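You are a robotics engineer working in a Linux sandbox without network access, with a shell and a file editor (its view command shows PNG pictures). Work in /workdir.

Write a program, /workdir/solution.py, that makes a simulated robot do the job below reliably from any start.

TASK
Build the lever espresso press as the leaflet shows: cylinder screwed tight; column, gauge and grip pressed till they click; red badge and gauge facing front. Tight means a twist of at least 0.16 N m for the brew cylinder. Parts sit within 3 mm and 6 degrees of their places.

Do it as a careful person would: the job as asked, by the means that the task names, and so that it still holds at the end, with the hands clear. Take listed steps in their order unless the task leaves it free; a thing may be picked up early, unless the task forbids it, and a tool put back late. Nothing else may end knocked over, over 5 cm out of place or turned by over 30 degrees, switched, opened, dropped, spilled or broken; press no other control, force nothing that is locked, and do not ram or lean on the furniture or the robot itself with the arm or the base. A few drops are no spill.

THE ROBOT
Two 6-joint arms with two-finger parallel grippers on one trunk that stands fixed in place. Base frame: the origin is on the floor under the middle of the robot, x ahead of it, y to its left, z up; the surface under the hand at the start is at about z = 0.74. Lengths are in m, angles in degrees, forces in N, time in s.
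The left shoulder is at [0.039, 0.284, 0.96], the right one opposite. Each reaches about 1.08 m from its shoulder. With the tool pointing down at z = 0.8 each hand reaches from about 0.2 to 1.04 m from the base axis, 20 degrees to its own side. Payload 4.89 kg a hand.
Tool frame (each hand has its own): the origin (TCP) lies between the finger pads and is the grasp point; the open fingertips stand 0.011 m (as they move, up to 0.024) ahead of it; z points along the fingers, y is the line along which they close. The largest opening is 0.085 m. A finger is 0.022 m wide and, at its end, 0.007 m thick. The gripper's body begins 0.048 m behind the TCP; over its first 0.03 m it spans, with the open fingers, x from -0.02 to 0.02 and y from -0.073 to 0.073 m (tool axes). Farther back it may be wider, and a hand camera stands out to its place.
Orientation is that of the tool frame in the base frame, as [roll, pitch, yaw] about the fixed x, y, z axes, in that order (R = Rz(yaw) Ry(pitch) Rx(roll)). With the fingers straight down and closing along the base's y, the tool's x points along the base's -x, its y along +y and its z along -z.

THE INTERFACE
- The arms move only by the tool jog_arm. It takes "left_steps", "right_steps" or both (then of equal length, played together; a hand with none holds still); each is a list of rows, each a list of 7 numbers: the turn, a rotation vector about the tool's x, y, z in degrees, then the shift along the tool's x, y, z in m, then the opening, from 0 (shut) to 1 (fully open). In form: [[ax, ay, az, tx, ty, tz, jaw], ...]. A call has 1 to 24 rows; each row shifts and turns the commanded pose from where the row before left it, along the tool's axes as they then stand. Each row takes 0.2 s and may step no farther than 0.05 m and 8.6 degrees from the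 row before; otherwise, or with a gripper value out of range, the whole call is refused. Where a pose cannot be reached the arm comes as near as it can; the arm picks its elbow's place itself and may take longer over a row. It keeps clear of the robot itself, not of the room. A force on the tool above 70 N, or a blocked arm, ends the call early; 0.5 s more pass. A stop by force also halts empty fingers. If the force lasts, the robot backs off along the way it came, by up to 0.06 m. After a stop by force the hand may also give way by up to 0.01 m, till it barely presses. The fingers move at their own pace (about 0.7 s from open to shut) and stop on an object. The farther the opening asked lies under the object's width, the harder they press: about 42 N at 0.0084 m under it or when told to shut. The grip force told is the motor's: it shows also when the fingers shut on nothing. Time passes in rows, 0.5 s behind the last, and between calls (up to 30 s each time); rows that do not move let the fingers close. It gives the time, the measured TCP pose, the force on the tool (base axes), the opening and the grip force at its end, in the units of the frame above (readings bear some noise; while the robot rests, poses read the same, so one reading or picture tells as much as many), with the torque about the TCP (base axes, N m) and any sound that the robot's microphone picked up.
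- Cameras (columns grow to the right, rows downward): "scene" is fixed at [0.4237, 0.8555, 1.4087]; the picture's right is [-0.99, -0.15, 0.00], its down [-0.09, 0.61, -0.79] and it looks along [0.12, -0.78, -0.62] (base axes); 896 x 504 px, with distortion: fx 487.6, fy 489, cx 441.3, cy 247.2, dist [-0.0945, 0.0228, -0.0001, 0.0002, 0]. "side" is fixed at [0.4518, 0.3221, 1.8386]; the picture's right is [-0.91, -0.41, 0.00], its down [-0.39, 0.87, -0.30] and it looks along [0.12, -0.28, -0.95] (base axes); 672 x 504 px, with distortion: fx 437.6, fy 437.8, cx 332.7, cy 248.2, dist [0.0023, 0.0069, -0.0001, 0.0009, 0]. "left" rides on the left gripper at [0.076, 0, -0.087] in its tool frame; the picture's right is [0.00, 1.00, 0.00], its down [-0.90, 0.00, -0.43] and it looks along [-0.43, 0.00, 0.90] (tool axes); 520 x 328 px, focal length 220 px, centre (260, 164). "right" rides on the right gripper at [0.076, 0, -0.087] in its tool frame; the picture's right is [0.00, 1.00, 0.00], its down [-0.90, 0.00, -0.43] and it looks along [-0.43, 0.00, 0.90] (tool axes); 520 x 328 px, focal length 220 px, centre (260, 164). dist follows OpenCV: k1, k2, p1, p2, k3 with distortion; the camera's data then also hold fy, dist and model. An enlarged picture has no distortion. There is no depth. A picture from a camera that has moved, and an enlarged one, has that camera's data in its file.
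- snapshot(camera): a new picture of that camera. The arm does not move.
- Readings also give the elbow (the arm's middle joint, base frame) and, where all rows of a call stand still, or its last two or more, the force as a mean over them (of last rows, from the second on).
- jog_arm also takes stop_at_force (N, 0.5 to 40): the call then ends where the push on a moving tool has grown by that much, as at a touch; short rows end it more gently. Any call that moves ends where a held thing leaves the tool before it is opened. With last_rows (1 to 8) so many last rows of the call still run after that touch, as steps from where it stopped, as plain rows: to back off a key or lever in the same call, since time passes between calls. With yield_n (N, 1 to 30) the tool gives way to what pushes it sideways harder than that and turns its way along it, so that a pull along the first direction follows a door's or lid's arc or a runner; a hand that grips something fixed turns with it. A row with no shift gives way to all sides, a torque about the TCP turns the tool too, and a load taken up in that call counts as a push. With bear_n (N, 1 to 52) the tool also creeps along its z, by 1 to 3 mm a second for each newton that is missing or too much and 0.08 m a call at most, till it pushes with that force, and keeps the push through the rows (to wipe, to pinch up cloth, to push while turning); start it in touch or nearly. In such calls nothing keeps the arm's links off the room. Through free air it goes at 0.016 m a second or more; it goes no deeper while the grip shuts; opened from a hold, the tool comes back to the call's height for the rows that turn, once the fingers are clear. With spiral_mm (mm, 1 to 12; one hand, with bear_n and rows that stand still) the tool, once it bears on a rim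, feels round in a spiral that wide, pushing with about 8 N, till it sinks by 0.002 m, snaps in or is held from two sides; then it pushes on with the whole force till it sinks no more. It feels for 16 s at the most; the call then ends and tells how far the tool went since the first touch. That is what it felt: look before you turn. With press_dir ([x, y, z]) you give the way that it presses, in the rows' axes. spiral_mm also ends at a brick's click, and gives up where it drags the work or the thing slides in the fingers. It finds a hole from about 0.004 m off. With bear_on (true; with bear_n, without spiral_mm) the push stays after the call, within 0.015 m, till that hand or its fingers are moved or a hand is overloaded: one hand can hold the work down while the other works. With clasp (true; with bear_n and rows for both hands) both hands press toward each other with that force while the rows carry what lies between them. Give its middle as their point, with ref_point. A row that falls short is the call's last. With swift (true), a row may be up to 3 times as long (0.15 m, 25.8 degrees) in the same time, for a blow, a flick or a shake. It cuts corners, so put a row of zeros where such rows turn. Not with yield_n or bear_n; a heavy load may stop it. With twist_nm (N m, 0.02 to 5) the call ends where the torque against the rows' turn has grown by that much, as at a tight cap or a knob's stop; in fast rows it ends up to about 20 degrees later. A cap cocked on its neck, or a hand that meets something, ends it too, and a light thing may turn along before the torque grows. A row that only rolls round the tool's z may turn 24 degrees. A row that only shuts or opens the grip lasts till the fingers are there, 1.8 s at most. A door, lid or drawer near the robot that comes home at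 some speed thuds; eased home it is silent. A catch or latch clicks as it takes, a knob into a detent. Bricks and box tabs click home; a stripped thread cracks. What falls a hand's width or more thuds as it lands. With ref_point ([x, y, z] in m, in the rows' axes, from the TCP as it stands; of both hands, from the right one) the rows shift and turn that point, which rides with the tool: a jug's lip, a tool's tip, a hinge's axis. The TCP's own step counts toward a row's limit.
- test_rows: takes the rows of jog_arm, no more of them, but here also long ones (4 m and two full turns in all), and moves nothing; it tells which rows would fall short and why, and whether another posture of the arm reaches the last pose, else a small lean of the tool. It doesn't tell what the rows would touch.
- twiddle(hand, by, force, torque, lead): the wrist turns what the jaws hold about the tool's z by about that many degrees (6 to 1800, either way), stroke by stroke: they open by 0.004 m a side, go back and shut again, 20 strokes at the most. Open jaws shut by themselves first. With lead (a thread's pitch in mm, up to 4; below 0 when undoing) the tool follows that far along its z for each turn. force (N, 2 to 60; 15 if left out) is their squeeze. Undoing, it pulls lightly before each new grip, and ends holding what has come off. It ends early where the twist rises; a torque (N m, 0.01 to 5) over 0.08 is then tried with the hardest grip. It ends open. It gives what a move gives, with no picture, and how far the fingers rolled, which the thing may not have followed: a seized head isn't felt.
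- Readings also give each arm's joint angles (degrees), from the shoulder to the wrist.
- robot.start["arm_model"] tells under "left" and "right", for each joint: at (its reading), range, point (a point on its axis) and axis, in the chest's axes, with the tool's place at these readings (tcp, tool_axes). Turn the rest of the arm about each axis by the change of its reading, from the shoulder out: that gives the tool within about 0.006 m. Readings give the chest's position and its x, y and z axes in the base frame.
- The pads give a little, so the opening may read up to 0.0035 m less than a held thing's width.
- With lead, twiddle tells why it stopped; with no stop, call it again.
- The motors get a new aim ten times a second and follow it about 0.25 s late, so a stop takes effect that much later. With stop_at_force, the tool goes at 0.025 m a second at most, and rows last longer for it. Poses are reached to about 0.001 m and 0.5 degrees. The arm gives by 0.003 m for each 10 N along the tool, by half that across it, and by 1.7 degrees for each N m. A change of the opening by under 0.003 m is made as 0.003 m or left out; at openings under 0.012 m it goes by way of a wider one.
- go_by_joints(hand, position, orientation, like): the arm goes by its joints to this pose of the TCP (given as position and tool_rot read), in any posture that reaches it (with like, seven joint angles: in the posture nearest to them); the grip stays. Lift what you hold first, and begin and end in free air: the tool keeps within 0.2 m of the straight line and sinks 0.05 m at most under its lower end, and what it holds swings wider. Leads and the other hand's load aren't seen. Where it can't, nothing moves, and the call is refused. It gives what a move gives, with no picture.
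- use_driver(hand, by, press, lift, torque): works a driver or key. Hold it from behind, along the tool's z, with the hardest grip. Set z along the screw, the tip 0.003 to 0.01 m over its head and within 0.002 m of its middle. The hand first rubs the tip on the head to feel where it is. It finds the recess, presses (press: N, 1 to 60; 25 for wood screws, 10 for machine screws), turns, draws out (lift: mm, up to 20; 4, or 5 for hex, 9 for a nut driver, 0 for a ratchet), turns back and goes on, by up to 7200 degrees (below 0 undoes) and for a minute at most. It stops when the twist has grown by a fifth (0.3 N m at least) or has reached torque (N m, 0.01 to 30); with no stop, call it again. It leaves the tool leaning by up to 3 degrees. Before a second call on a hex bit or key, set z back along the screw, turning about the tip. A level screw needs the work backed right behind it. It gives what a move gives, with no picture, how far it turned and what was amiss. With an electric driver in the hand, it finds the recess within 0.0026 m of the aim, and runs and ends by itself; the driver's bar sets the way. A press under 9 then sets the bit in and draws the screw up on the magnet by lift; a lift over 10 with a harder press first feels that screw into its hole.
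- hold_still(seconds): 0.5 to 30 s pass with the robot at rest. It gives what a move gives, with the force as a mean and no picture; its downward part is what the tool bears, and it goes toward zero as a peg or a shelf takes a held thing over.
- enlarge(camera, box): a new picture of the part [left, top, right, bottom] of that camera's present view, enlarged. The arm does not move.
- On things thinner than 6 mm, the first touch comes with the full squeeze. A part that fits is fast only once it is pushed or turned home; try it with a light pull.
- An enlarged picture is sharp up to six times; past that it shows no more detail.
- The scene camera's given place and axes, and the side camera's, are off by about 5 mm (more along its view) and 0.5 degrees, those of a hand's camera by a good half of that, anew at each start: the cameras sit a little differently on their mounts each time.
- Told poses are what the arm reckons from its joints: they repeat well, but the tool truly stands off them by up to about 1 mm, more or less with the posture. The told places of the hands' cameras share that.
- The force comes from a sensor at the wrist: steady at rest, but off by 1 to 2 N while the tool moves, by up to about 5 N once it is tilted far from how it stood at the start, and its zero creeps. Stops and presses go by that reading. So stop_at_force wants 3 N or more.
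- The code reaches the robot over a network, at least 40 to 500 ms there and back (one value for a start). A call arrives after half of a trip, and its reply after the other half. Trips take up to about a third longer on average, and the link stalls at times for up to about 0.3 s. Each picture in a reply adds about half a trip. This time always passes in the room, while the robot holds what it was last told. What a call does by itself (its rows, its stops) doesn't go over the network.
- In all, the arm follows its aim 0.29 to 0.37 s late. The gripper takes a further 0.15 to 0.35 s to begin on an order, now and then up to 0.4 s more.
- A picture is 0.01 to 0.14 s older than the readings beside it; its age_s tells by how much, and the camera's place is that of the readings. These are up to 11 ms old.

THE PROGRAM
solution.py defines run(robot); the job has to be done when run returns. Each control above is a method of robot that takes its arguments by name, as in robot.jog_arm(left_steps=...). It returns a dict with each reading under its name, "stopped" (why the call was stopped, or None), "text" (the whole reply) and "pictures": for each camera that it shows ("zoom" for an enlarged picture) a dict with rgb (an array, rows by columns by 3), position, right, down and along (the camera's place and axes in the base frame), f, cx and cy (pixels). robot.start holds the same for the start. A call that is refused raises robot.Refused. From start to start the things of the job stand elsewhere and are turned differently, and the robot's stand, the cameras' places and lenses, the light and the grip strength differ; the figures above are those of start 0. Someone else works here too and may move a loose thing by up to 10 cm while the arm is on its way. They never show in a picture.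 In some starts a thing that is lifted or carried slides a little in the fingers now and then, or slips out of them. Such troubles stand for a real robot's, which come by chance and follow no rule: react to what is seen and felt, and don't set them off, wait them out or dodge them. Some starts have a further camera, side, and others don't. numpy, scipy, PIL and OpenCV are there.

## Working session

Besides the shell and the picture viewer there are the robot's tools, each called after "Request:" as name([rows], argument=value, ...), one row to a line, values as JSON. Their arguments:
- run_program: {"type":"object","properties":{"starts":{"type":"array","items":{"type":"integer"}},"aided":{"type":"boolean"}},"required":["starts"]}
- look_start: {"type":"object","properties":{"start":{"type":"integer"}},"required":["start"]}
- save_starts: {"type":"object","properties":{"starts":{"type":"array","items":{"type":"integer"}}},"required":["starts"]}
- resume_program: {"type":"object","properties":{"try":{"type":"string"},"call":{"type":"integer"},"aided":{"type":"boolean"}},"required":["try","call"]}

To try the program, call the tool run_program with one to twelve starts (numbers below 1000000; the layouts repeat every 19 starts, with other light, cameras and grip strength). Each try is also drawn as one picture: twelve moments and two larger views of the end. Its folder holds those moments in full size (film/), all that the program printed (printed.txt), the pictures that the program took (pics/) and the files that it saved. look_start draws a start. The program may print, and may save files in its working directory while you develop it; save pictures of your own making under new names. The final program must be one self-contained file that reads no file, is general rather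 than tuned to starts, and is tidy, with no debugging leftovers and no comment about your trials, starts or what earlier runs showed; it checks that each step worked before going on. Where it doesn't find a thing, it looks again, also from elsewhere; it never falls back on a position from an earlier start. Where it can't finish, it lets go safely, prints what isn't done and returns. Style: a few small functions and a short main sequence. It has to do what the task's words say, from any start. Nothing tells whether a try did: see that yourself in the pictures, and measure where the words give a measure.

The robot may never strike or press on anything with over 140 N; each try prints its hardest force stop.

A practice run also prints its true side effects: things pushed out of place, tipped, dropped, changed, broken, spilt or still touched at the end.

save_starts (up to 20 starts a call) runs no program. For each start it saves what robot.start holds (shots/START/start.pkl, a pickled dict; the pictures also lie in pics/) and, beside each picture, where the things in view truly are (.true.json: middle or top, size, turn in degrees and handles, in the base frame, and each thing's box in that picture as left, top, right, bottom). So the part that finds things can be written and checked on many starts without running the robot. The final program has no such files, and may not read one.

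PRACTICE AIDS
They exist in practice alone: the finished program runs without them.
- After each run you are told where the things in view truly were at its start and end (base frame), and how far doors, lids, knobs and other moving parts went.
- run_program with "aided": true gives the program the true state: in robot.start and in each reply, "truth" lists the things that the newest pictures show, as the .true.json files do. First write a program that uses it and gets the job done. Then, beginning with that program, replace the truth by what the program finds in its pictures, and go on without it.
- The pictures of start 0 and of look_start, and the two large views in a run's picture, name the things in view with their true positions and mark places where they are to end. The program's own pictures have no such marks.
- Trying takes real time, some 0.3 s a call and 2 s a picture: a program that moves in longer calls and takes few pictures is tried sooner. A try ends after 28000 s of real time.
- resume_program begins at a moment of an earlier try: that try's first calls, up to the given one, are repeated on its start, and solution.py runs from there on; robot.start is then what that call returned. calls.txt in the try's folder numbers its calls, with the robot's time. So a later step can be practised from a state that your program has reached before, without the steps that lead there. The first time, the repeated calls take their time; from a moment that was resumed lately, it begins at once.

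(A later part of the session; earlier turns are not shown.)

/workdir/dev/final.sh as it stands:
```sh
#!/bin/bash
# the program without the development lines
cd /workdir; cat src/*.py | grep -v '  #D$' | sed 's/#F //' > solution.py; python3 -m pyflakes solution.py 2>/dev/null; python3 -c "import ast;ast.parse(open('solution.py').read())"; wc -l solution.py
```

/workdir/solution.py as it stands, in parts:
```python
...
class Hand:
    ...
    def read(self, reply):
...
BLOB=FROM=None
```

```bash
cd /workdir && cat src/f_plan.py src/g_look.py
```

```text
# ---------------------------------------------------------------- how each part is held and where it goes

# The part that it sits on, its pose there and the way that it goes in (its own axes); then, in mm before its place:
# where it meets the rim, where it counts as slid in and where the fingers let go; how far before the rim it is lined up.
Seat = namedtuple('Seat', 'on pose way depth short drop hover', defaults=(2, 0, 20))
SEATS = {
    'pan': Seat('foot', shift(0, -17.5, 18), -Z, 5),
    'grate': Seat('pan', shift(0, 0, 11), -Z, 5, 3.2, 2),
    'beaker': Seat('grate', shift(0, 0, 9), -Z, 0, hover=8),
    'column': Seat('foot', shift(0, 57.5, 18), -Z, 32, 5),
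    'arm': Seat('column', shift(0, -75, 94), -Z, 116),
    'basket': Seat('arm', shift(0, 0, -8), -Z, 22, 7, 5),
    'plate': Seat('basket', shift(0, 0, 26), -Z, 5, 3.2, 2),
    'cylinder': Seat('arm', shift(0, 0, 14.5), -Z, 12, 6),
    'sleeve': Seat('cylinder', shift(0, 0, 17), -Z, 39),
    'piston': Seat('cylinder', shift(0, 0, 13.3), -Z, 42.5, 4),
    'gauge': Seat('arm', shift(56, 0, 12), -Z, 8, 4),
    'lever': Seat('column', shift(z=197.3) @ turn(X, 91.6) @ shift(z=-9.5), unit(-Y - 0.07 * Z), 22),
    'pin': Seat('column', shift(30.8, 0, 197.1) @ turn(Y, -90), Z, 28),
    'grip': Seat('lever', shift(0, 0, 118.2), -Z, 40, 7),
}
ORDER = ['foot', *SEATS]
# A point between the pads (mm), the closing axis, the width there, how far the fingertips reach past the point,
# the turns of the fingers about the closing axis away from the part's -z (degrees), and a cost.
AROUND, SLIGHT, LEANING, SIDEWAYS = range(-180, 180, 15), (0, -15, 15), range(-30, 31, 15), range(0, 91, 15)
FLATWISE = [side * a for side in (-1, 1) for a in range(60, 121, 15)]
HOLDS = {
    'foot': [((0, 57.5, 36), Y, 42.4, 13, SLIGHT, 0), ((0, 57.5, 36), X, 46.4, 13, SLIGHT, 0.5)],
    'pan': [((0, y, 11), X, 56, 4, LEANING, abs(y) / 40) for y in (0, -15, 15)] + [((0, 0, 11), Y, 80, 4, LEANING, 2)],
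    'grate': [((0, y, 7), X, 56, past, LEANING, abs(y) / 40 + 3.5 - past) for y in (0, -19, 19, -28, 28) for past in (3.5, 2)]
             + [((x, 0, 7), Y, 79.7, 3, SLIGHT, 2) for x in (0, -15, 15)],
    'beaker': [((0, 0, 37), X, 51.5, 11, SIDEWAYS, 0)],
    'column': [((0, 0, 115), axis, width, 10, AROUND, 0) for axis, width in ((X, 30), (Y, 26))]
              + [((0, 0, z), X, 30, 10, range(-120, 121, 15), abs(z - 100) / 100) for z in (60, 140, 172)]
              + [((0, 0, 172), Y, 26, 10, range(-45, 46, 15), 0.7)],
    'arm': [((0, 75 + 8 * s, 26), X, 42.3, 7, (-30 * s, -45 * s, -60 * s), 0) for s in (-1, 1)]
           + [((0, 75, 26), X, 42.3, 7, SLIGHT, 1)]
           + [((0, 0, 12), np.array([0.755, s * 0.656, 0]), 65, 9, SLIGHT, 8) for s in (-1, 1)],
    'basket': [((0, 0, 27), X, 49.4, 3.5, (0, 15), 0), ((0, 0, 25), X, 49.4, 6, SIDEWAYS[2:], 0)],
    'plate': [((0, 0, 7), X, 47.2, past, (0, 15, 30), 3.5 - past) for past in (3.5, 2)],
    'cylinder': [((0, 0, 42), X, 51.2, 12, SIDEWAYS, 0)],
    'sleeve': [((0, 0, 18), X, 59, 10, SIDEWAYS, 0)],
    'piston': [((0, 0, 54), X, 14.8, 9, SIDEWAYS, 0), ((0, 0, 30), X, 14.8, 7, range(60, 121, 15), 0)],
    'gauge': [((0, 0, 38), turn(Y, a)[:3, 0], 40.2, past, FLATWISE, abs(a) / 60 + (6 - past) / 8)
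              for a in (0, -20, 20, -40, 40) for past in (6, -2)] + [((0, 0, 40), Y, 18, 10, range(-30, 31, 15), 0)],
    'lever': [((0, 0, z), X, 11.6, 5, (-90, -105, -75), abs(z - 58) / 100) for z in (58, 108)],
    'pin': [((0, 0, 3.5), X, 17.7, past, (90,), 3.5 - past) for past in (3.5, 2)],
    'grip': [((0, 0, 40), X, 25.8, 7, (90, 75, 105), 0)],
}
# Holds for a part that has come to lie wrong side up or hard by something; mostly the other hand then takes over.
ANYWAY, OVERHEAD = range(0, 181, 15), range(120, 241, 15)
SPARE_HOLDS = {
    'pan': [((0, y, z), X, 56, 2, range(-180, 180, 30), 0) for y in (0, -28, 28) for z in (5, 11)]
           + [((x, 0, z), Y, 80, 2, range(-180, 180, 30), 1) for x in (-15, 15) for z in (5, 11)],
    'grate': [((0, y, 1), X, 48.2, past, OVERHEAD, 2.5 - past) for y in (0, -24, 24) for past in (2.5, 0)]
             + [((0, y, 7), X, 56, 1, OVERHEAD, 1) for y in (-28, 28)] + [((0, 0, 1), Y, 71, 2.5, (180,), 1)]
             + [((x, 0, 7), Y, 79.7, 1, OVERHEAD, 2) for x in (-15, 15)],
    'beaker': [((0, 0, 26), X, 52, 6, ANYWAY, 0), ((12, 0, 25), Z, 50.3, 4, (0,), 1)],
    'column': [((0, 0, z), axis, width, past, AROUND, 0) for z, past in ((25, 8), (165, 8), (115, 2))
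               for axis, width in ((X, 30), (Y, 26))],
    'arm': [((0, 75, 10), X, 42.3, 7, OVERHEAD, 0), ((0, 75, 25), Y, 38.4, 7, AROUND, 0),
            ((0, 75, 17), Z, 34, 7, AROUND, 1)],
    'basket': [((0, 0, 10), X, 41.2, 6, ANYWAY, 0), ((12, 0, 15.5), Z, 31, 4, (0,), 1)],
    'plate': [((0, 0, 1), X, 33.4, past, OVERHEAD[:5], 2.5 - past) for past in (2.5, 0)],
    'cylinder': [((0, 0, 9), X, 57.4, 6, ANYWAY, 0), ((16, 0, 28), Z, 56, 4, (0,), 1)],
    'sleeve': [((0, 0, 15), X, 59, 4, ANYWAY, 0), ((20, 0, 15), Z, 30, 4, (0,), 1)],
    'piston': [((0, 0, 6.5), X, 38.2, 4, ANYWAY, 0), ((0, 0, 54), X, 14.8, 2, ANYWAY, 0),
               ((0, 0, 32.5), Z, 65, 3, (0,), 1)],
    'gauge': [((0, 0, 38), turn(Y, a)[:3, 0], 40.2, 0, range(-135, 136, 45), 0) for a in (0, -30, 30, -55, 55)]
             + [((0, 0, 38), Y, 18, 4, AROUND, 0)],
    'lever': [((0, 0, z), axis, width, 2, range(45, 136, 15), 0) for z in (15, 58, 105)
              for axis, width in ((X, 11.6), (Y, 19.2))],
    'pin': [((0, 0, 8), X, 17.7, 3, ANYWAY, 0), ((0, 0, 33), X, 6, 3, ANYWAY[:9], 0), ((0, 0, 21.7), Z, 43.4, 3, (0,), 1)],
    'grip': [((0, 0, z), X, 25.8, 4, ANYWAY, 0) for z in (14, 62)] + [((0, 0, 39.7), Z, 79.4, 5, (0,), 1)],
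}
SPREAD = 10  # mm by which the fingers open wider than a part


class Hold:
    """The tool's pose in a part's frame, and the opening (mm)."""

    def __init__(self, T, width, cost=0):
        self.pose, self.width, self.cost = T, width, cost


@lru_cache(None)
def holds(name):
    """The holds at which only the pads touch a part."""
    found = []
    for table, extra in ((HOLDS, 0), (SPARE_HOLDS, 8)):
        for point, closing, width, past, turns, cost in table.get(name, ()):
            hand, straight = gripper(round(width + 4)), -X if closing is Z else unit(closing * closing[2] - Z)
            for degrees, sign in product(turns, (1, -1)):
                z = apply(turn(closing, degrees), straight)
                G = frame((point + z * (past - fingertip(width))) * MM, sign * closing, z)
                if distances(apply(inv(G), SHAPES[name].hull), hand.frames, hand.sizes).min() > 1.2 * MM:
                    found.append(Hold(G, width, cost + extra))
    return found


def seat_of(where, name):
    return where[SEATS[name].on] @ SEATS[name].pose


def way_in(where, name):
    return seat_of(where, name)[:3, :3] @ SEATS[name].way


def back_by(where, name, distance):
    """The shift that takes a part this far (mm) back along its way in."""
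    return pose(way_in(where, name) * -distance * MM)


def middle_of(where, name):
    return apply(where[name], SHAPES[name].middle)


def loose_parts(where, but=None):
    return [name for name in ORDER if name not in (*where.built, but)]


def nearest_seat(where, name):
    """The seat of a part, turned about its own axis as the part is, as far as that makes no difference."""
    seat, T = seat_of(where, name), where[name]
    if name in ROUND:
        return frame(seat[:3, 3], T[:3, 1], seat[:3, 2])
    return min((seat @ S for S in symmetries(name)), key=lambda P: gap(P, T)[1])


def left_to_go(where, name):
    """How far (mm) a part still is from its seat, along the way that it goes in."""
    return (seat_of(where, name) - where[name])[:3, 3] @ way_in(where, name) / MM


def in_place(where, name, short=0, slack=1):
    """Whether a part sits in its place, or at most this far (mm) before it."""
    if name == 'foot':
        distance, degrees = gap(where[name], foot_place(where))
        return distance < 0.02 and degrees < 5
    seat = back_by(where, name, np.clip(left_to_go(where, name), 0, short)) @ seat_of(where, name)
    distance, degrees = offset(name, where[name], seat)
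    return distance < 2.5 * MM * slack and degrees < 4.5 * slack


def mouth(where, name):
    """The point where a part meets its seat."""
    lead = {'arm': (0, 60, 0), 'lever': (0, -9, 25), 'pin': (0, 0, 44)}.get(name, (0, 0, 0))
    return apply(back_by(where, name, SEATS[name].depth) @ seat_of(where, name), np.array(lead) * MM)


def landing(where, name):
    """Where a part is likely to be once it has fallen."""
    if name in SEATS and norm((where[name] - seat_of(where, name))[:2, 3]) < 0.01:
        return nearest_seat(where, name)
    return pose(Z * (BOARD - apply(where[name], SHAPES[name].hull)[:, 2].min())) @ where[name]


def strain(side, tool):
    """The cost of a posture: upright, near, on the arm's own side and with the wrist unwound is best."""
    wrist, corners, ok = solve_arm(side, tool)
    lean, stretch, across = angle(tool[:3, 2], -Z), norm(corners[-1] - corners[0]), -side * corners[-1, 1]
    if not ok or lean > 95:
        return np.inf
    return (lean / 50) ** 2 + (wrist[3] / 5) ** 2 + 5 * max(stretch - 0.7, 0) + 40 * max(across - 0.15, 0)


class Site:
    """A place where one hand takes a part from or puts it into; tells the best way for each hold."""

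    def __init__(self, hand, name, T, seated=False):
        self.side, self.name, self.T, self.seated = hand.side, name, T, seated
        self.least = -1.5 if seated and hand.held else 0.3  # mm of room; a measured grasp gets the benefit of the doubt
        distances_in = np.linspace(SEATS[name].depth + SEATS[name].hover, 0, 4, endpoint=False) if seated else ()
        self.approach, self.tried = [back_by(hand.where, name, distance) for distance in distances_in], hand.where.tried
        self.blocks = blocks_of({other: P for other, P in hand.where.items() if other != name})
        floors = self.blocks[1][:, :2].min(1) > 0.12
        self.loose = (self.blocks[0] - floors[:, None, None] * (shift(z=4) - np.eye(4)), self.blocks[1])
        self.ways, self.best = lru_cache(None)(self.ways), lru_cache(None)(self.best)

    def ways(self, hold):
        """The tool's poses that have the part here in this hold, with their costs, the cheapest first."""
        tools, cost = [self.T @ S @ hold.pose for S in symmetries(self.name)], (hold.cost + self.tried[hold]) / 2
        return sorted(((strain(self.side, T) + cost, T) for T in tools), key=lambda way: way[0])

    def crowding(self, tool, width):
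        stations = [(tool @ shift(z=-back), min(width + SPREAD, 85)) for back in (0, 15, 40)]
        stations += [(back @ tool, width) for back in self.approach]
        if clearance(self.side, tool, width, self.blocks) < self.least * MM:
            return np.inf
        room = min(clearance(self.side, T, jaw, self.loose) for T, jaw in stations) / MM
        return max(6 - room, 0) ** 2 * (0.02 if self.seated else 0.08) if room > self.least else np.inf

    def best(self, hold):
        """The cost and the tool's pose of the best way that is free."""
        return cheapest(self.ways(hold), lambda tool: self.crowding(tool, hold.width))


def meeting(giver, name, a, b):
    """The cost, and the tools' poses, of passing a part from hold a of this hand to hold b of the other."""
    own = gripper(round(a.width + SPREAD))
    blocks, hull = (a.pose @ own.frames, own.sizes), gripper(round(b.width + SPREAD)).hull
    room, grasp = max(((least_distance(apply(S @ b.pose, hull), blocks), S @ b.pose) for S in symmetries(name, 4)),
                      key=lambda option: option[0])
    if room < 2.5 * MM:
        return np.inf, None
    wrists = [apply(G, -0.24 * Z) for G in (a.pose, grasp)]
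    across, middle = unit(wrists[0] - wrists[1]) * giver.side, (a.pose + grasp)[:3, 3] / 2
    up = sum(wrists) / 2 - middle + a.pose[:3, 0] * MM
    pair, front = inv(frame(middle, across, up - across * (up @ across))), giver.where['table'][0, 3] - 0.4
    options = []
    for x, y, z, yaw, pitch in product((0, 0.1), (0.2, 0.05, -0.1), (0.85, 0.93, 1.03), (0, -30, 30), (0, -30)):
        T = pose((max(front + 0.1, 0.45) + x, y, z)) @ turn(Z, yaw) @ turn(Y, pitch) @ pair
        options.append((strain(giver.side, T @ a.pose) + strain(-giver.side, T @ grasp) + 3 * (z - 0.85), T))
    things = blocks_of({other: P for other, P in giver.where.items() if other != name})
    load = [apply(inv(a.pose), SHAPES[name].hull)]

    def hindrance(T):
        free = (clearance(giver.side, T @ a.pose, a.width, things, load) > 0.03
                and clearance(-giver.side, T @ grasp, b.width, things) > 0.03
                and all(clearance(-giver.side, T @ grasp @ shift(z=-back), b.width,
                                  arm_blocks(giver.side, T @ a.pose, a.width)) > 2 * MM for back in (0, 45)))
        return 0 if free else np.inf
    cost, T = cheapest(options, hindrance)
    return cost / 4 + 0.02 * max(10 - room / MM, 0) ** 2, None if T is None else (T @ a.pose, T @ grasp)


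# One hand's share in moving a part: its hold, and the tool's poses where it takes the part and where it leaves it.
Leg = namedtuple('Leg', 'hand hold start end')


def plan(hands, name, goal, seated, start=None):
    """The legs of the easiest way to move a part: by one hand, else passed from hand to hand. None if there is none.

    Without a start, the part is taken as it lies or is held now.
    """
    target, passes = {hand: Site(hand, name, goal, seated) for hand in hands}, {}
    source = {hand: Site(hand, name, hand.where[name] if start is None else start) for hand in hands}
    held = [(hand, Hold(inv(hand.grasp), hand.width)) for hand in hands if hand.held and start is None]
    options = []
    for giver, a in held or product(hands, holds(name)):
        for taker, b in [(giver, a), *product([giver.other], holds(name))]:
            least = (0 if held else source[giver].ways(a)[0][0]) + target[taker].ways(b)[0][0]
            options.append((least + 4 * (taker is not giver), (giver, a, taker, b)))

    def surcharge(option):
        giver, a, taker, b = option
        cost = 0 if held else source[giver].best(a)[0] - source[giver].ways(a)[0][0]
        if cost < np.inf:
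            cost += target[taker].best(b)[0] - target[taker].ways(b)[0][0]
        if cost < np.inf and giver is not taker:
            extra, passes[option] = meeting(giver, name, a, b) if len(passes) < 400 else (np.inf, None)
            cost += extra
        return cost
    option = cheapest(options, surcharge)[1]
    if not option:
        return None
    giver, a, taker, b = option
    first, last = giver.tool if held else source[giver].best(a)[1], target[taker].best(b)[1]
    if giver is taker:
        return [Leg(giver, a, first, last)]
    return [Leg(giver, a, first, passes[option][0]), Leg(taker, b, passes[option][1], last)]


def drop_off(where, name):
    """Where the fingers are to let go of a part."""
    return back_by(where, name, SEATS[name].drop) @ seat_of(where, name) if name in SEATS else foot_place(where)


def foot_place(where):
    """A free place between the boards where the foot's front faces the robot."""
    front, y = where['table'][0, 3] - 0.4, np.mean([where[board][1, 3] for board in BOARDS])
    x = np.clip(0.55, front + 0.12, front + 0.25)
    blocks = blocks_of({name: T for name, T in where.items() if name not in ('foot', 'table')})
    options = [(np.hypot(dx, 2 * dy), pose((x + dx, y + dy, TABLE)) @ turn(Z, -90))
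               for dx, dy in product(np.arange(front + 0.11 - x, 0.3, 0.015), np.arange(-0.06, 0.061, 0.015))]

    def crowding(T):
        room = least_distance(apply(T, SHAPES['foot'].hull), blocks)
        return 5 * max(0.04 - room, 0) if room > 5 * MM else 10 - room
    return cheapest(options, crowding)[1]


def free_places(where, name):
    """Poses in which a part would lie flat on the table or a board, with room round it; the handiest first."""
    shape, middle = SHAPES[name], middle_of(where, name)
    edges = np.vstack([apply(T, SHAPES[other].points) for other, T in where.items() if other in SHAPES and other != name])
    spots = apply(where['table'], np.mgrid[-0.45:0.45:0.02, -0.4 + shape.radius + 0.04:0.1:0.02, :1].reshape(3, -1).T)
    room = KDTree(edges[:, :2]).query(spots[:, :2])[0] - shape.radius
    costs = (norm(spots - middle, axis=1) + np.abs(spots[:, 0] - 0.55) + 2 * np.maximum(np.abs(spots[:, 1]) - 0.25, 0)
             + 10 * np.maximum(0.05 - room, 0) + 99 * (room < 0.008) + 99 * (np.abs(spots[:, 1] - where['foot'][1, 3]) < 0.11))
    now = max(RESTS[name], key=lambda axis: where[name][2, :3] @ unit(axis))
    for _ in range(3):
        spot = spots[costs.argmin()]
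        costs += 99 * (norm(spots - spot, axis=1) < 0.12)
        on_board = any((np.abs(apply(inv(where[board]), spot)[:2]) < (0.13, 0.14)).all() for board in BOARDS)
        for up in RESTS[name][:1] + [now] * (now is not RESTS[name][0]):
            for yaw in [0] if name in ROUND and not up[:2].any() else range(0, 360, 45):
                yield pose(spot * (1, 1, 0)) @ turn(Z, yaw) @ resting(name, up, BOARD if on_board else TABLE)


def room_between(where, points, name):
    return distances(points, where[name] @ SHAPES[name].frames, SHAPES[name].sizes).min()


def in_the_way(where, name):
    """The loose parts that would be lifted along with this one, or that lie where it is to go."""
    poses = [shift(z=h) @ where[name] for h in (8, 16, 24)] + [drop_off(where, name)]
    points = np.vstack([apply(T, SHAPES[name].hull) for T in poses])
    return [other for other in loose_parts(where, name) if room_between(where, points, other) < -3 * MM]


# ---------------------------------------------------------------- looking round

def survey(hands):
    """Pictures of the whole table from above."""
    views = []
    for hand in hands[::-1]:
        hand.park()
    for hand in (hand for hand in hands if not hand.held):
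        lanes = (0.42, 0.15) if hand.side > 0 else (-0.35, -0.1)
        hand.jaw = 85
        stops = [(x, y, ahead) for y, order in zip(lanes, (1, -1))
                 for x, ahead in ((0.3, 0.1), (0.5, 0.1), (0.7, 0.1), (0.7, 0.3))[::order]]
        for x, y, ahead in stops:
            eye = np.array([x, y, 1.18])
            hand.slide(aim(eye, eye + (ahead, 0, -0.44)), still=2)
            views.append(View(hand.robot.enlarge(camera=hand.name, box=[87, 20, 433, 238])['pictures']['zoom'], hand))
        hand.park()
        pixels = np.vstack([view.rgb.reshape(-1, 3)[::50] for view in views if view.hand is hand])
        hand.table_colour = np.median(np.log(pixels + 4.0), 0)
    return views


def calibrate(hands, views):
    """Learns how the cameras truly sit on the hands, by looking at the foot with the wrists turned in three ways."""
    where, close = hands[0].where, []
    for hand in hands:
        for up, distance, count in ((Y, 0.22, 1), (X, 0.36, 2), (-Y, 0.22, 1)):
            close += look(hand, middle_of(where, 'foot'), 0.11, count, distance, ups=(up,))
        hand.park()
    fit(views + close, where, [[name] for name in ('foot', *BOARDS)], (16, 10, 6, 3, 2, 1), FLAT, (0.6, 4), True)


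def explore(hands):
    """Finds everything on the table, with a closer look at what did not show well."""
    where, views = hands[0].where, survey(hands)
    find_furniture(views, where)
    calibrate(hands, views)
    doubtful = find_parts(views, where, list(RESTS)[1:])
    LOG(f'doubtful {doubtful}')  #D
    for name in doubtful:
        locate(hands, name)


def views_of(hands, centre, radius, count, distance, slants=(25, 38, 12), name=None):
    """Views of a place by the nearer of the empty hands, and by the other where that one does not get there."""
    views = []
    for hand in sorted(hands, key=lambda hand: abs(centre[1] - 0.3 * hand.side)):
        if len(views) < count and not hand.held:
            if not hand.other.held:
                hand.other.park()
            views += look(hand, centre, radius, count - len(views), distance, slants, name=name)
    return views


def inspect(hands, name):
    """Looks for a part close to where it is thought to be, till two looks agree. Tells whether it showed."""
    where = hands[0].where
    first, count = where[name], 3 if name in ('pin', 'grip') else 2
    for _ in range(3):
        before = where[name]
        views = views_of(hands, middle_of(where, name), SHAPES[name].radius + 0.015, count, 0.3, (25, 38, 12, 55), name)
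        share, colours = find_near(views, where, name) if views else (0, 0)
        LOG(f'inspect {share:.2f} {colours:.2f}', views, [name], before)  #D
        if share < 0.5 or colours < 0.15:
            break
        if max(np.divide(offset(name, before, where[name]), (0.012, 25))) < 1:
            return True
    where[name] = first
    return False


def locate(hands, name):
    """Finds a part where it was seen last, else round there, else anywhere on the table."""
    where = hands[0].where
    last, centre = where[name], middle_of(where, name) * (1, 1, 0) + Z * BOARD
    if inspect(hands, name):
        return
    for radius in (0.2, None, 0.28, None):
        views = views_of(hands, centre, radius, 3, 0.38) if radius else survey(hands)
        LOG('wide', views, [name])  #D
        for spot in strange_spots(views, where, name) if views else ():
            LOG(f'spot {spot}')  #D
            where[name] = pose(spot * (1, 1, 0)) @ resting(name, RESTS[name][0], TABLE)
            if inspect(hands, name):
                return
        if views and not radius:
            unheld = set(loose_parts(where)) - {hand.held for hand in hands}
            find_parts(views, where, [other for other in RESTS if other in unheld | {name}])
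            if inspect(hands, name):
                return
    where[name] = last
    raise NotFound(f'the {name} was not found')


def locate_press(hands):
    """Finds the foot anew; what has been built on it has moved with it."""
    where = hands[0].where
    before = where['foot']
    locate(hands, 'foot')
    where.update({name: where['foot'] @ inv(before) @ where[name] for name in where.built[1:]})


def regard(hand):
    """Measures anew how the held part sits in the fingers. Tells whether it showed."""
    where, name = hand.where, hand.held
    before, centre, radius = where[name], middle_of(where, name), SHAPES[name].radius + 0.02
    views = look(hand.other, centre, radius, 2, 0.3, (70, 58, 45), name=name) + [shoot(hand, centre, radius)]
    starts = [hand.tool @ shift(z=z) @ turn(Y, a) @ hand.grasp for z in (0, 10, -10, -20) for a in range(-45, 46, 15)]
    best_fit(views, where, name, starts)
    share = polish(views, where, name)[0]
    LOG(f'regard {share:.2f}', views, [name], before)  #D
    if share < 0.45:
        where[name] = before
    hand.grasp = inv(hand.tool) @ where[name]
    return share >= 0.45


def fit_both(views, where, name, reaches):
    """Fits a part and the press, which can only slide on the table. Tells whether both showed as they should."""
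    before, press = dict(where), [other for other in where.built if other != name]
    groups, doubts = [[name], press], [(3, 3, 3, 3, 3, 3), (0.01, 0.01, 0.3, 0.5, 0.5, 0.02)]
    if name == 'grip':  # the lever has play in its fork
        groups, doubts = [*groups, [press.pop(press.index('lever'))]], [*doubts, (0.1, 0.5, 1.5, 0.5, 1, 0.5)]
    shares = fit(views, where, groups, reaches, doubts, (0.15, 0.5))[0]
    LOG(f'{"check" if reaches[0] == 5 else "line up"} {shares}', views, [name, *where.built], before[name])  #D
    if min(shares[:2]) < 0.4 or back_to_front(views, where, name):
        where.update(before)
        return False
    return True
```

```bash
cd /workdir && cat src/h_act.py src/i_main.py
```

```text
# ---------------------------------------------------------------- handling

def close_in(hand, name, hold, tool, helpers=()):
    """Comes up to a part, looks at it once more and takes hold of it."""
    where = hand.where
    where.tried[hold] += 1
    hand.set_jaw(hold.width + SPREAD)
    hand.go(tool @ shift(z=-40), still=2)
    before, views = where[name], [shoot(h, tool[:3, 3], 0.045) for h in (hand, *helpers)]
    share = fit(views, where, [[name]], (4, 2, 1), (1, 1, 1, 1.5, 1.5, 1.5))[0][0]
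    LOG(f'pre-grasp {share:.2f}', views, [name], before)  #D
    if share < 0.4 or back_to_front(views, where, name):
        where[name] = before
        raise Trouble(f'the {name} is not where it was')
    tool = where[name] @ inv(before) @ tool
    hand.slide(tool @ shift(z=-32))
    if not hand.slide(tool, step=0.006, stop_at_force=6, still=1)['stopped']:
        hand.settle(tool, 0.6 * MM)
    else:  #D
        LOG(f'touched {gap(hand.tool, tool)}')  #D
    if gap(hand.tool, tool)[0] > 3 * MM:
        raise Trouble(f'the fingers did not get to the {name}')
    hand.set_jaw(0)
    LOG(f'width {hand.width:.1f} of {hold.width} force {hand.force}')  #D
    if not -4.5 < hand.width - hold.width < 2:
        raise Trouble(f'the fingers missed the {name}')
    hand.held, hand.grasp, hand.girth, hand.setbacks = name, inv(tool) @ where[name], hand.width, 0


def lift(hand, goal):
    """Draws the held part off its seat if it is there, else takes it off the table and towards the goal."""
    where, name, seat = hand.where, hand.held, SEATS.get(hand.held)
    if seat and seat.on in where.built and in_place(where, name, seat.depth + seat.hover, 4):
        hand.slide(back_by(where, name, seat.depth + seat.hover - left_to_go(where, name)) @ hand.tool, step=0.005)
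    elif apply(where[name], SHAPES[name].hull)[:, 2].min() < BOARD + 0.03:
        hand.jog(low_way(hand, goal))


def let_go(hand):
    """Opens the fingers, if they are shut on anything, and draws back."""
    hand.held = None
    if hand.jaw == 0 and hand.width > 2:
        hand.set_jaw(hand.width + SPREAD + 2)
    hand.slide(hand.tool @ shift(z=-40), step=0.015)


def fetch(legs, name):
    """Picks a part up, and passes it on where the plan says so. Returns the last leg."""
    LOG('plan ' + ' '.join(f'{l.hand.name}({angle((l.hand.tool if l.start is None else l.start)[:3,2],-Z):.0f},{angle(l.end[:3,2],-Z):.0f})' for l in legs))  #D
    hand, hold, start, end = legs[0]
    hand.other.park(start, start @ shift(z=-100))
    if not hand.held:
        close_in(hand, name, hold, start)
        lift(hand, end)
    for leg in legs[1:]:
        hand.go(end)
        close_in(leg.hand, name, leg.hold, leg.start, [hand])
        let_go(hand)
        hand.park()
    return legs[-1]


def set_down(leg):
    leg.hand.go(shift(z=15) @ leg.end)
    leg.hand.slide(shift(z=-6) @ leg.end, step=0.005, stop_at_force=12 if leg.hand.held == 'foot' else 5)
    let_go(leg.hand)


def find(hands, name):
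    """Brings what is known of a part up to date. What is held is put down, unless its grasp is worth another try."""
    for hand in hands:
        hand.setbacks += 1
        if hand.held and regard(hand) and hand.held == name and hand.setbacks < 3:
            return
        if hand.held and not put_aside(hands, hand.held):
            raise Trouble(f'no place to put the {hand.held} down')
    locate(hands, name)


def put_aside(hands, name, onward=False):
    """Lays a part on a free place; with `onward`, on one from which it can be taken to its seat."""
    where = hands[0].where
    for place in free_places(where, name):
        legs = plan(hands, name, shift(z=3) @ place, False)
        if legs and (not onward or plan(hands, name, drop_off(where, name), name in SEATS, place)):
            set_down(fetch(legs, name))
            return True
    return False


def clear_away(hands, name):
    find(hands, name)
    if not put_aside(hands, name):
        raise Trouble(f'the {name} is in the way')


def take(hands, name):
    """Gets a part into a hand, held so that it can go to its place. Makes room first where that is needed."""
    where = hands[0].where
    for _ in range(4):
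        if legs := plan(hands, name, drop_off(where, name), name in SEATS):
            return fetch(legs, name)
        if not put_aside(hands, name, onward=True):
            points = apply(where[name], SHAPES[name].hull)
            room, neighbour = min([(room_between(where, points, other), other) for other in loose_parts(where, name)],
                                  default=(1, None))
            if room > 0.04:
                break
            clear_away(hands, neighbour)
        find(hands, name)
    raise Trouble(f'no way to handle the {name}')


def draw_back(hands):
    """Gets the hands, and what they hold, out of touch with other things."""
    for hand in sorted(hands, key=lambda hand: bool(hand.held)):
        with suppress(Trouble):
            if hand.held and not hand.where.fast:
                lift(hand, hand.tool)
            elif hand.jaw < hand.width - 2 or -0.5 < clearance(hand.side, hand.tool, hand.width, hand.obstacles()) < 0.012:
                let_go(hand)


# ---------------------------------------------------------------- putting parts in

def line_up(hand, name, end):
    """Brings the held part just before its seat, by what both cameras show of the two."""
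    where, seat, watcher = hand.where, SEATS[name], hand.other
    hand.go(back_by(where, name, seat.depth + seat.hover - seat.drop) @ end, still=2)
    reserved = [arm_blocks(hand.side, end @ shift(z=-back), hand.width) for back in (0, 40)]
    stand(watcher, mouth(where, name), 0.05, 0.24, (70, 58), reserved=reserved)
    for reaches in ((6, 3, 1.5, 0.8), (2, 1, 0.6), (2, 1, 0.6)):
        views = [shoot(hand, mouth(where, name), 0.06), shoot(watcher, mouth(where, name), 0.045)]
        if not fit_both(views, where, name, reaches):
            raise Trouble(f'the {name} or its seat is not where it should be')
        hand.grasp = inv(hand.tool) @ where[name]
        end = back_by(where, name, seat.drop) @ nearest_seat(where, name) @ inv(hand.grasp)
        if clearance(hand.side, end, hand.width, hand.obstacles()) < -1.5 * MM:
            raise Trouble(f'the {name} has slid too far in the fingers')
        goal = back_by(where, name, seat.depth + 4 - seat.drop) @ end
        done = gap(hand.tool, goal)[0] < 2 * MM
        if hand.slide(goal, step=0.005, still=2, stop_at_force=8)['stopped']:
            raise Trouble(f'the {name} met something before its seat')
        hand.settle(goal)
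        if done:
            return


def insert(hand, name):
    """Slides the held part in, slowly at both ends; where it catches, pushes lightly and feels for the hole."""
    where, seat = hand.where, SEATS[name]
    way, end, caught = way_in(where, name), seat.drop or -2, []
    while True:
        for stop, step in ((max(seat.depth - 5, end), 1), (seat.short + 4, 4), (end, 1)):
            if (distance := left_to_go(where, name) - stop) > 1:
                goal = pose(way * distance * MM) @ hand.tool
                if hand.slide(goal, step * MM, stop_at_force=3 + step / 2, still=1)['stopped']:
                    break
        LOG(f'advance left {left_to_go(where, name):.1f} {hand.force}')  #D
        caught.append(left := left_to_go(where, name))
        repeats = sum(before < left + 1.5 for before in caught)
        if left <= seat.short:
            return
        if repeats > 2:
            if name == 'pin' and 12 < left < 21:  # it is through the fork's cheek, so the lever lies amiss
                where.built.remove('lever')
            raise Trouble(f'the {name} did not go in')
        feel = {'spiral_mm': 3} if repeats > 1 or left > 8 or left > seat.depth - 4 else {}
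        reply = hand.jog([], still=4, bear_n=5, press_dir=(way @ hand.tool[:3, :3]).tolist(), **feel)
        LOG(f'spiral {feel} left {left_to_go(where, name):.1f} {hand.force}', text=reply)  #D


def bear_down(hand):
    """Presses downward, harder and harder, till it clicks."""
    for force in (15, 28, 40, 50):
        if not hand.where.fast:
            reply = hand.jog([], still=4, bear_n=force, press_dir=(-Z @ hand.tool[:3, :3]).tolist())
            LOG(f'bear {force} z {hand.tool[2, 3] / MM:.1f} force {hand.force}', text=reply)  #D


def easiest(hand, poses, jaw=0):
    """The easiest of these poses that are free for a hand."""
    blocks = hand.obstacles()
    tool = cheapest([(strain(hand.side, T), T) for T in poses],
                    lambda T: 0 if clearance(hand.side, T, jaw, blocks) > 1.5 * MM else np.inf)[1]
    if tool is None:
        raise Trouble(f'no room for the {hand.name} hand')
    return tool


def press_column(hand):
    """Presses on the fork with shut fingers."""
    hand.other.park()
    top = hand.where['column'] @ shift(z=210 + 4 + fingertip(0))
    tool = easiest(hand, [top @ turn(Z, a) @ DOWN for a in (0, 180)])
    hand.go(shift(z=15) @ tool)
    hand.set_jaw(0)
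    hand.slide(tool, still=1)
    hand.settle(tool, 0.7 * MM)
    hand.slide(shift(z=-8) @ tool, step=0.004, stop_at_force=4)
    bear_down(hand)
    let_go(hand)


def stroke(hand, middle, degrees, step, torque):
    """Takes the cylinder anew and turns it clockwise about the middle pose. Tells whether the twist rose so much."""
    start = middle @ turn(Z, -degrees / 2)
    hand.set_jaw(62)
    hand.slide(start, step=0.015, still=1)
    hand.settle(start, 0.6 * MM)
    hand.set_jaw(0)
    if abs(hand.width - 50) > 4:
        raise Trouble('the fingers missed the cylinder')
    m0 = hand.moment  #D
    reply = hand.jog([hand.tool @ turn(Z, a) for a in np.arange(step, degrees + 0.1, step)], bear_n=4, twist_nm=torque)
    LOG(f'stroke {gap(start, hand.tool)[1]:.0f} z {hand.tool[2, 3] / MM:.1f} force {hand.force} moment {m0} {hand.moment}', text=reply)  #D
    return 'torque' in (reply['stopped'] or '')


def screw(hand):
    """Turns the cylinder briskly till it meets its gasket, then slowly till it is tight."""
    hand.other.park()
    top = seat_of(hand.where, 'cylinder') @ shift(z=31 + fingertip(51))
    middle = easiest(hand, [top @ turn(Z, a) @ DOWN for a in (90, -90)], 62)
    hand.set_jaw(62)
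    hand.go(middle @ shift(z=-40) @ turn(Z, -45))
    if not (any(stroke(hand, middle, 90, 5, 0.1) for _ in range(14))
            and any(stroke(hand, middle, 36, 1.5, 0.25) for _ in range(4))):
        raise Trouble('the cylinder did not come tight')
    hand.where.fast = True
    let_go(hand)


def move_both(hands, shifts):
    """Shifts both hands at once (base frame, m)."""
    reply = hands[0].robot.jog_arm(**{hand.name + '_steps': hand.rows([pose(by) @ hand.tool], 1)
                                      for hand, by in zip(hands, shifts)})
    for hand in hands:
        hand.read(reply)


def braces(where):
    """The tool's poses with its shut fingertips just behind the column's top."""
    tips = where['column'] @ shift(0, 12.8 + 11 + 4, 190)
    return [tips @ turn(Y, roll) @ turn(X, -lean) @ turn(Z, spin) @ shift(z=fingertip(0)) @ DOWN
            for roll, lean, spin in product((0, -20, 20, -35, 35), (0, 10, 20, 30), (90, -90))]


def squeeze_grip(hand):
    """Presses the grip on till it clicks, while the other hand backs the column with its shut fingers."""
    where, other = hand.where, hand.other
    x, y, _ = apply(inv(where['column']), middle_of(where, 'grip'))
    straight = where['column'] @ turn(Z, np.degrees(np.arctan(x / y))) @ inv(where['column'])
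    hand.slide(straight @ hand.tool, step=MM, still=1)
    where['lever'] = straight @ where['lever']
    tool, way = easiest(other, braces(where)), -where['lever'][:3, 2]
    other.set_jaw(0)
    other.go(pose(way * 15 * MM) @ tool)
    other.slide(tool, still=1)
    other.slide(pose(-way * 6 * MM) @ tool, step=MM, stop_at_force=2)
    free = hand.force
    for _ in range(24):
        if not where.fast and (free - hand.force) @ way < 52:
            move_both((hand, other), (way * MM, -way * MM))
            LOG(f'squeeze left {left_to_go(where, "grip"):.1f} {hand.force} {other.force}')  #D
    move_both((hand, other), [h.force @ way * way * 0.15 * MM for h in (hand, other)])
    LOG(f'relax {hand.force} {other.force}')  #D
    other.slide(pose(way * 20 * MM) @ other.tool, step=0.005)


def sits_right(views, where, name):
    where[name] = nearest_seat(where, name)
    return fit_both(views, where, name, (5, 3, 1.5, 0.8)) and in_place(where, name)


def check(hand, name):
    """Looks whether the part that this hand has let go of sits in its place."""
    where = hand.where
    centre, radius = apply(seat_of(where, name), SHAPES[name].middle), SHAPES[name].radius + 0.02
    views = [shoot(hand, centre, radius), *look(hand.other, centre, radius, 1, 0.24, (70, 58, 45), name=name)]
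    if not sits_right(views, where, name):
        raise Trouble(f'the {name} does not sit right')
    if name == 'column':
        where[name] = seat_of(where, name)


def bring(hands, name):
    """Takes a part and puts it into its place."""
    leg = take(hands, name)
    hand = leg.hand
    if name == 'foot':
        set_down(leg)
        return locate(hands, name)
    line_up(hand, name, leg.end)
    insert(hand, name)
    if name == 'lever':  # against the back of the fork, where the holes meet
        hand.slide(pose(hand.where[name][:3, 2] * -4 * MM) @ hand.tool, step=0.5 * MM, stop_at_force=2.5, still=1)
        LOG(f'backed {apply(inv(seat_of(hand.where, name)), hand.where[name][:3, 3]) / MM} {hand.force}')  #D
    if name == 'gauge':
        bear_down(hand)
    if name == 'grip' and not hand.where.fast:
        squeeze_grip(hand)
    let_go(hand)


def assemble(hands, name):
    """Does what is left to do of one step of the leaflet, and makes sure of it."""
    where = hands[0].where
    find(hands, name)
    if not where.fast:
        for other in in_the_way(where, name):
            clear_away(hands, other)
            find(hands, name)
        there = name not in ('gauge', 'lever', 'grip') and in_place(where, name, {'column': 5, 'cylinder': 6}.get(name, 0))
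        if not there or any(hand.held for hand in hands):
            bring(hands, name)
    hand = min(hands, key=lambda hand: norm(hand.tool[:3, 3] - middle_of(where, name)))
    if name in ('column', 'cylinder') and not where.fast:
        (press_column if name == 'column' else screw)(hand)
    if name in ('column', 'gauge', 'grip') and not where.fast:
        raise Trouble(f'the {name} has not clicked')
    if name != 'foot':
        check(hand, name)
    where.built.append(name)
    where.fast = False


# ---------------------------------------------------------------- the job

def build_up_to(hands, last):
    """Does the steps that are open up to this one. After trouble it begins anew from what is seen then."""
    where, troubles = hands[0].where, []
    while len(troubles) < 10 and troubles.count(NotFound) < 3:
        try:
            if troubles:
                draw_back(hands)
            if troubles and where.built:
                locate_press(hands)
            for name in ORDER[:ORDER.index(last) + 1]:
                if name not in where.built:
                    assemble(hands, name)
            return
        except Trouble as trouble:
            print(f'Trouble: {trouble}.')
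            troubles.append(type(trouble))
    raise Trouble(f'gave up after {len(troubles)} tries')


def review_beaker(hands):
    """Looks again at the beaker, which only stands there, and opens its step anew if it has been knocked."""
    where = hands[0].where
    views = views_of(hands, middle_of(where, 'beaker'), 0.06, 2, 0.24, (70, 58), 'beaker')
    if views and not sits_right(views, where, 'beaker'):
        where.built.remove('beaker')


def clear_off(hands):
    """Puts down what is still held, and takes the hands away."""
    draw_back(hands)
    for hand in hands:
        with suppress(Trouble):
            if hand.held and not put_aside(hands, hand.held):
                hand.slide(pose(Z * (TABLE - hand.tool[2, 3])) @ hand.tool, step=0.01, stop_at_force=8)
                let_go(hand)
    for hand in hands:
        with suppress(Trouble):
            hand.park()


def run(robot):
    robot = Spy(robot)  #D
    where = Scene()
    hands = Hand(robot, 'left', where), Hand(robot, 'right', where)
    hands[0].other, hands[1].other = hands[::-1]
    try:
        if BLOB: resume(hands)  #D
        else:  #D
            explore(hands); report(hands)  #D
        #F explore(hands)
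        for name in ORDER:
            if name == UNTIL: raise Trouble('until')  #D
            if name not in where.built: save(hands, name)  #D
            build_up_to(hands, name)
        save(hands, 'review')  #D
        review_beaker(hands)
        build_up_to(hands, ORDER[-1])
        print('The press is built.')
    except (Trouble, robot.Refused) as trouble:
        if str(trouble) != 'until': traceback.print_exc()  #D
        print(f'Stopped: {trouble}. Not done: {", ".join(loose_parts(where)) or "the last look at the beaker"}.')
    except Exception: traceback.print_exc()  #D
    dump(robot)  #D
    clear_off(hands)
```

```bash
cd /workdir && bash dev/final.sh && cat > dev/lint.py <<'EOF'
import ast,re,sys
src=open('/workdir/solution.py').read(); t=ast.parse(src)
loads={n.id for n in ast.walk(t) if isinstance(n,ast.Name) and isinstance(n.ctx,ast.Load)}|{n.attr for n in ast.walk(t) if isinstance(n,ast.Attribute) and isinstance(n.ctx,ast.Load)}
import builtins
defined=set(dir(builtins))
for n in ast.walk(t):
    if isinstance(n,(ast.FunctionDef,ast.ClassDef)):
        defined.add(n.name)
        if n.name not in loads and n.name not in('run','__init__'): print('unused def',n.name)
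    if isinstance(n,(ast.Import,ast.ImportFrom)):
        for a in n.names:
            defined.add(a.asname or a.name)
            if (a.asname or a.name) not in loads: print('unused import',a.name)
    if isinstance(n,ast.Name) and isinstance(n.ctx,ast.Store): defined.add(n.id)
    if isinstance(n,ast.arg): defined.add(n.arg)
    if isinstance(n,ast.ExceptHandler) and n.name: defined.add(n.name)
    if isinstance(n,ast.Attribute) and isinstance(n.ctx,ast.Store) and n.attr not in loads: print('unused attr',n.attr,n.lineno)
for n in ast.walk(t):
    if isinstance(n,ast.Name) and isinstance(n.ctx,ast.Load) and n.id not in defined: print('undefined',n.id,n.lineno)
for n in t.body:
    if isinstance(n,ast.Assign):
        for m in ast.walk(n):
            if isinstance(m,ast.Name) and isinstance(m.ctx,ast.Store) and m.id not in loads: print('unused global',m.id)
for f in ast.walk(t):
    if isinstance(f,ast.FunctionDef):
        l={n.id for n in ast.walk(f) if isinstance(n,ast.Name) and isinstance(n.ctx,ast.Load)}
        for n in ast.walk(f):
            if isinstance(n,ast.Name) and isinstance(n.ctx,ast.Store) and n.id not in l and n.id!='_': print('unused local',f.name,n.id,n.lineno)
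            if isinstance(n,ast.arg) and n.arg not in l and n.arg!='self': print('unused arg',f.name,n.arg)
        if f.end_lineno-f.lineno>24: print('long function',f.name,f.end_lineno-f.lineno+1)
for i,l in enumerate(src.split('\n'),1):
    if len(l)>120: print(i,len(l),l.strip()[:90])
    if re.search(r'LOG|DEBUG|Spy|BLOB|open\(|pickle|truth|#D|#F',l): print('LEFT',i,l)
EOF
python3 dev/lint.py
```

```text
1847 solution.py
unused attr moment 369
long function fit 42
long function stand 30
long function meeting 27
long function plan 31
unused local insert reply 1640
unused local bear_down reply 1647
188 126 loft('green', [(31.4, 43.5, 18), (31.4, 43.5, 22.7), (28.9, 40.9, 22.7), (28.9, 40.9, 18)]
296 121 corners = [base + 0.138 * inward, elbow + 0.138 * inward, elbow + 0.007 * inward, knee - 0
359 129 self.homes = [pose((0.38, y, z)) @ DOWN for y, z in ((0.42 if name == 'left' else -0.35, 1
428 121 upright = pose(way[-1][:3, 3] + random.normal((0, 0, 0.08), 0.08)) @ turn(Z, random.normal
611 145 planes, strength, weight, trust = match_edges(view, local, edges[:, 3:6] @ (inv(C) @ moves
756 121 cv2.scaleAdd(self.map(level, kind)[max(i, 0):n + min(i, 0), max(j, 0):m + min(j, 0)], weig
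1008 123 """Per cell: the doubled angle of a sharp edge that none of these things accounts for, 1 i
1011 127 known = [visible_edges(view, where, flat)[:, :3], apply(where['table'], np.linspace((-0.6,
1021 122 return np.dstack([sharp * (xx - yy), sharp * 2 * xy, sharp * (xx + yy), cv2.remap(seen, uv
1045 121 # where it meets the rim, where it counts as slid in and where the fingers let go; how far
1071 126 'grate': [((0, y, 7), X, 56, past, LEANING, abs(y) / 40 + 3.5 - past) for y in (0, -19, 19
1114 123 'pin': [((0, 0, 8), X, 17.7, 3, ANYWAY, 0), ((0, 0, 33), X, 6, 3, ANYWAY[:9], 0), ((0, 0, 
1327 122 edges = np.vstack([apply(T, SHAPES[other].points) for other, T in where.items() if other i
1331 127 + 10 * np.maximum(0.05 - room, 0) + 99 * (room < 0.008) + 99 * (np.abs(spots[:, 1] - where
1592 123 elif hand.jaw < hand.width - 2 or -0.5 < clearance(hand.side, hand.tool, hand.width, hand.
1778 123 there = name not in ('gauge', 'lever', 'grip') and in_place(where, name, {'column': 5, 'cy
```

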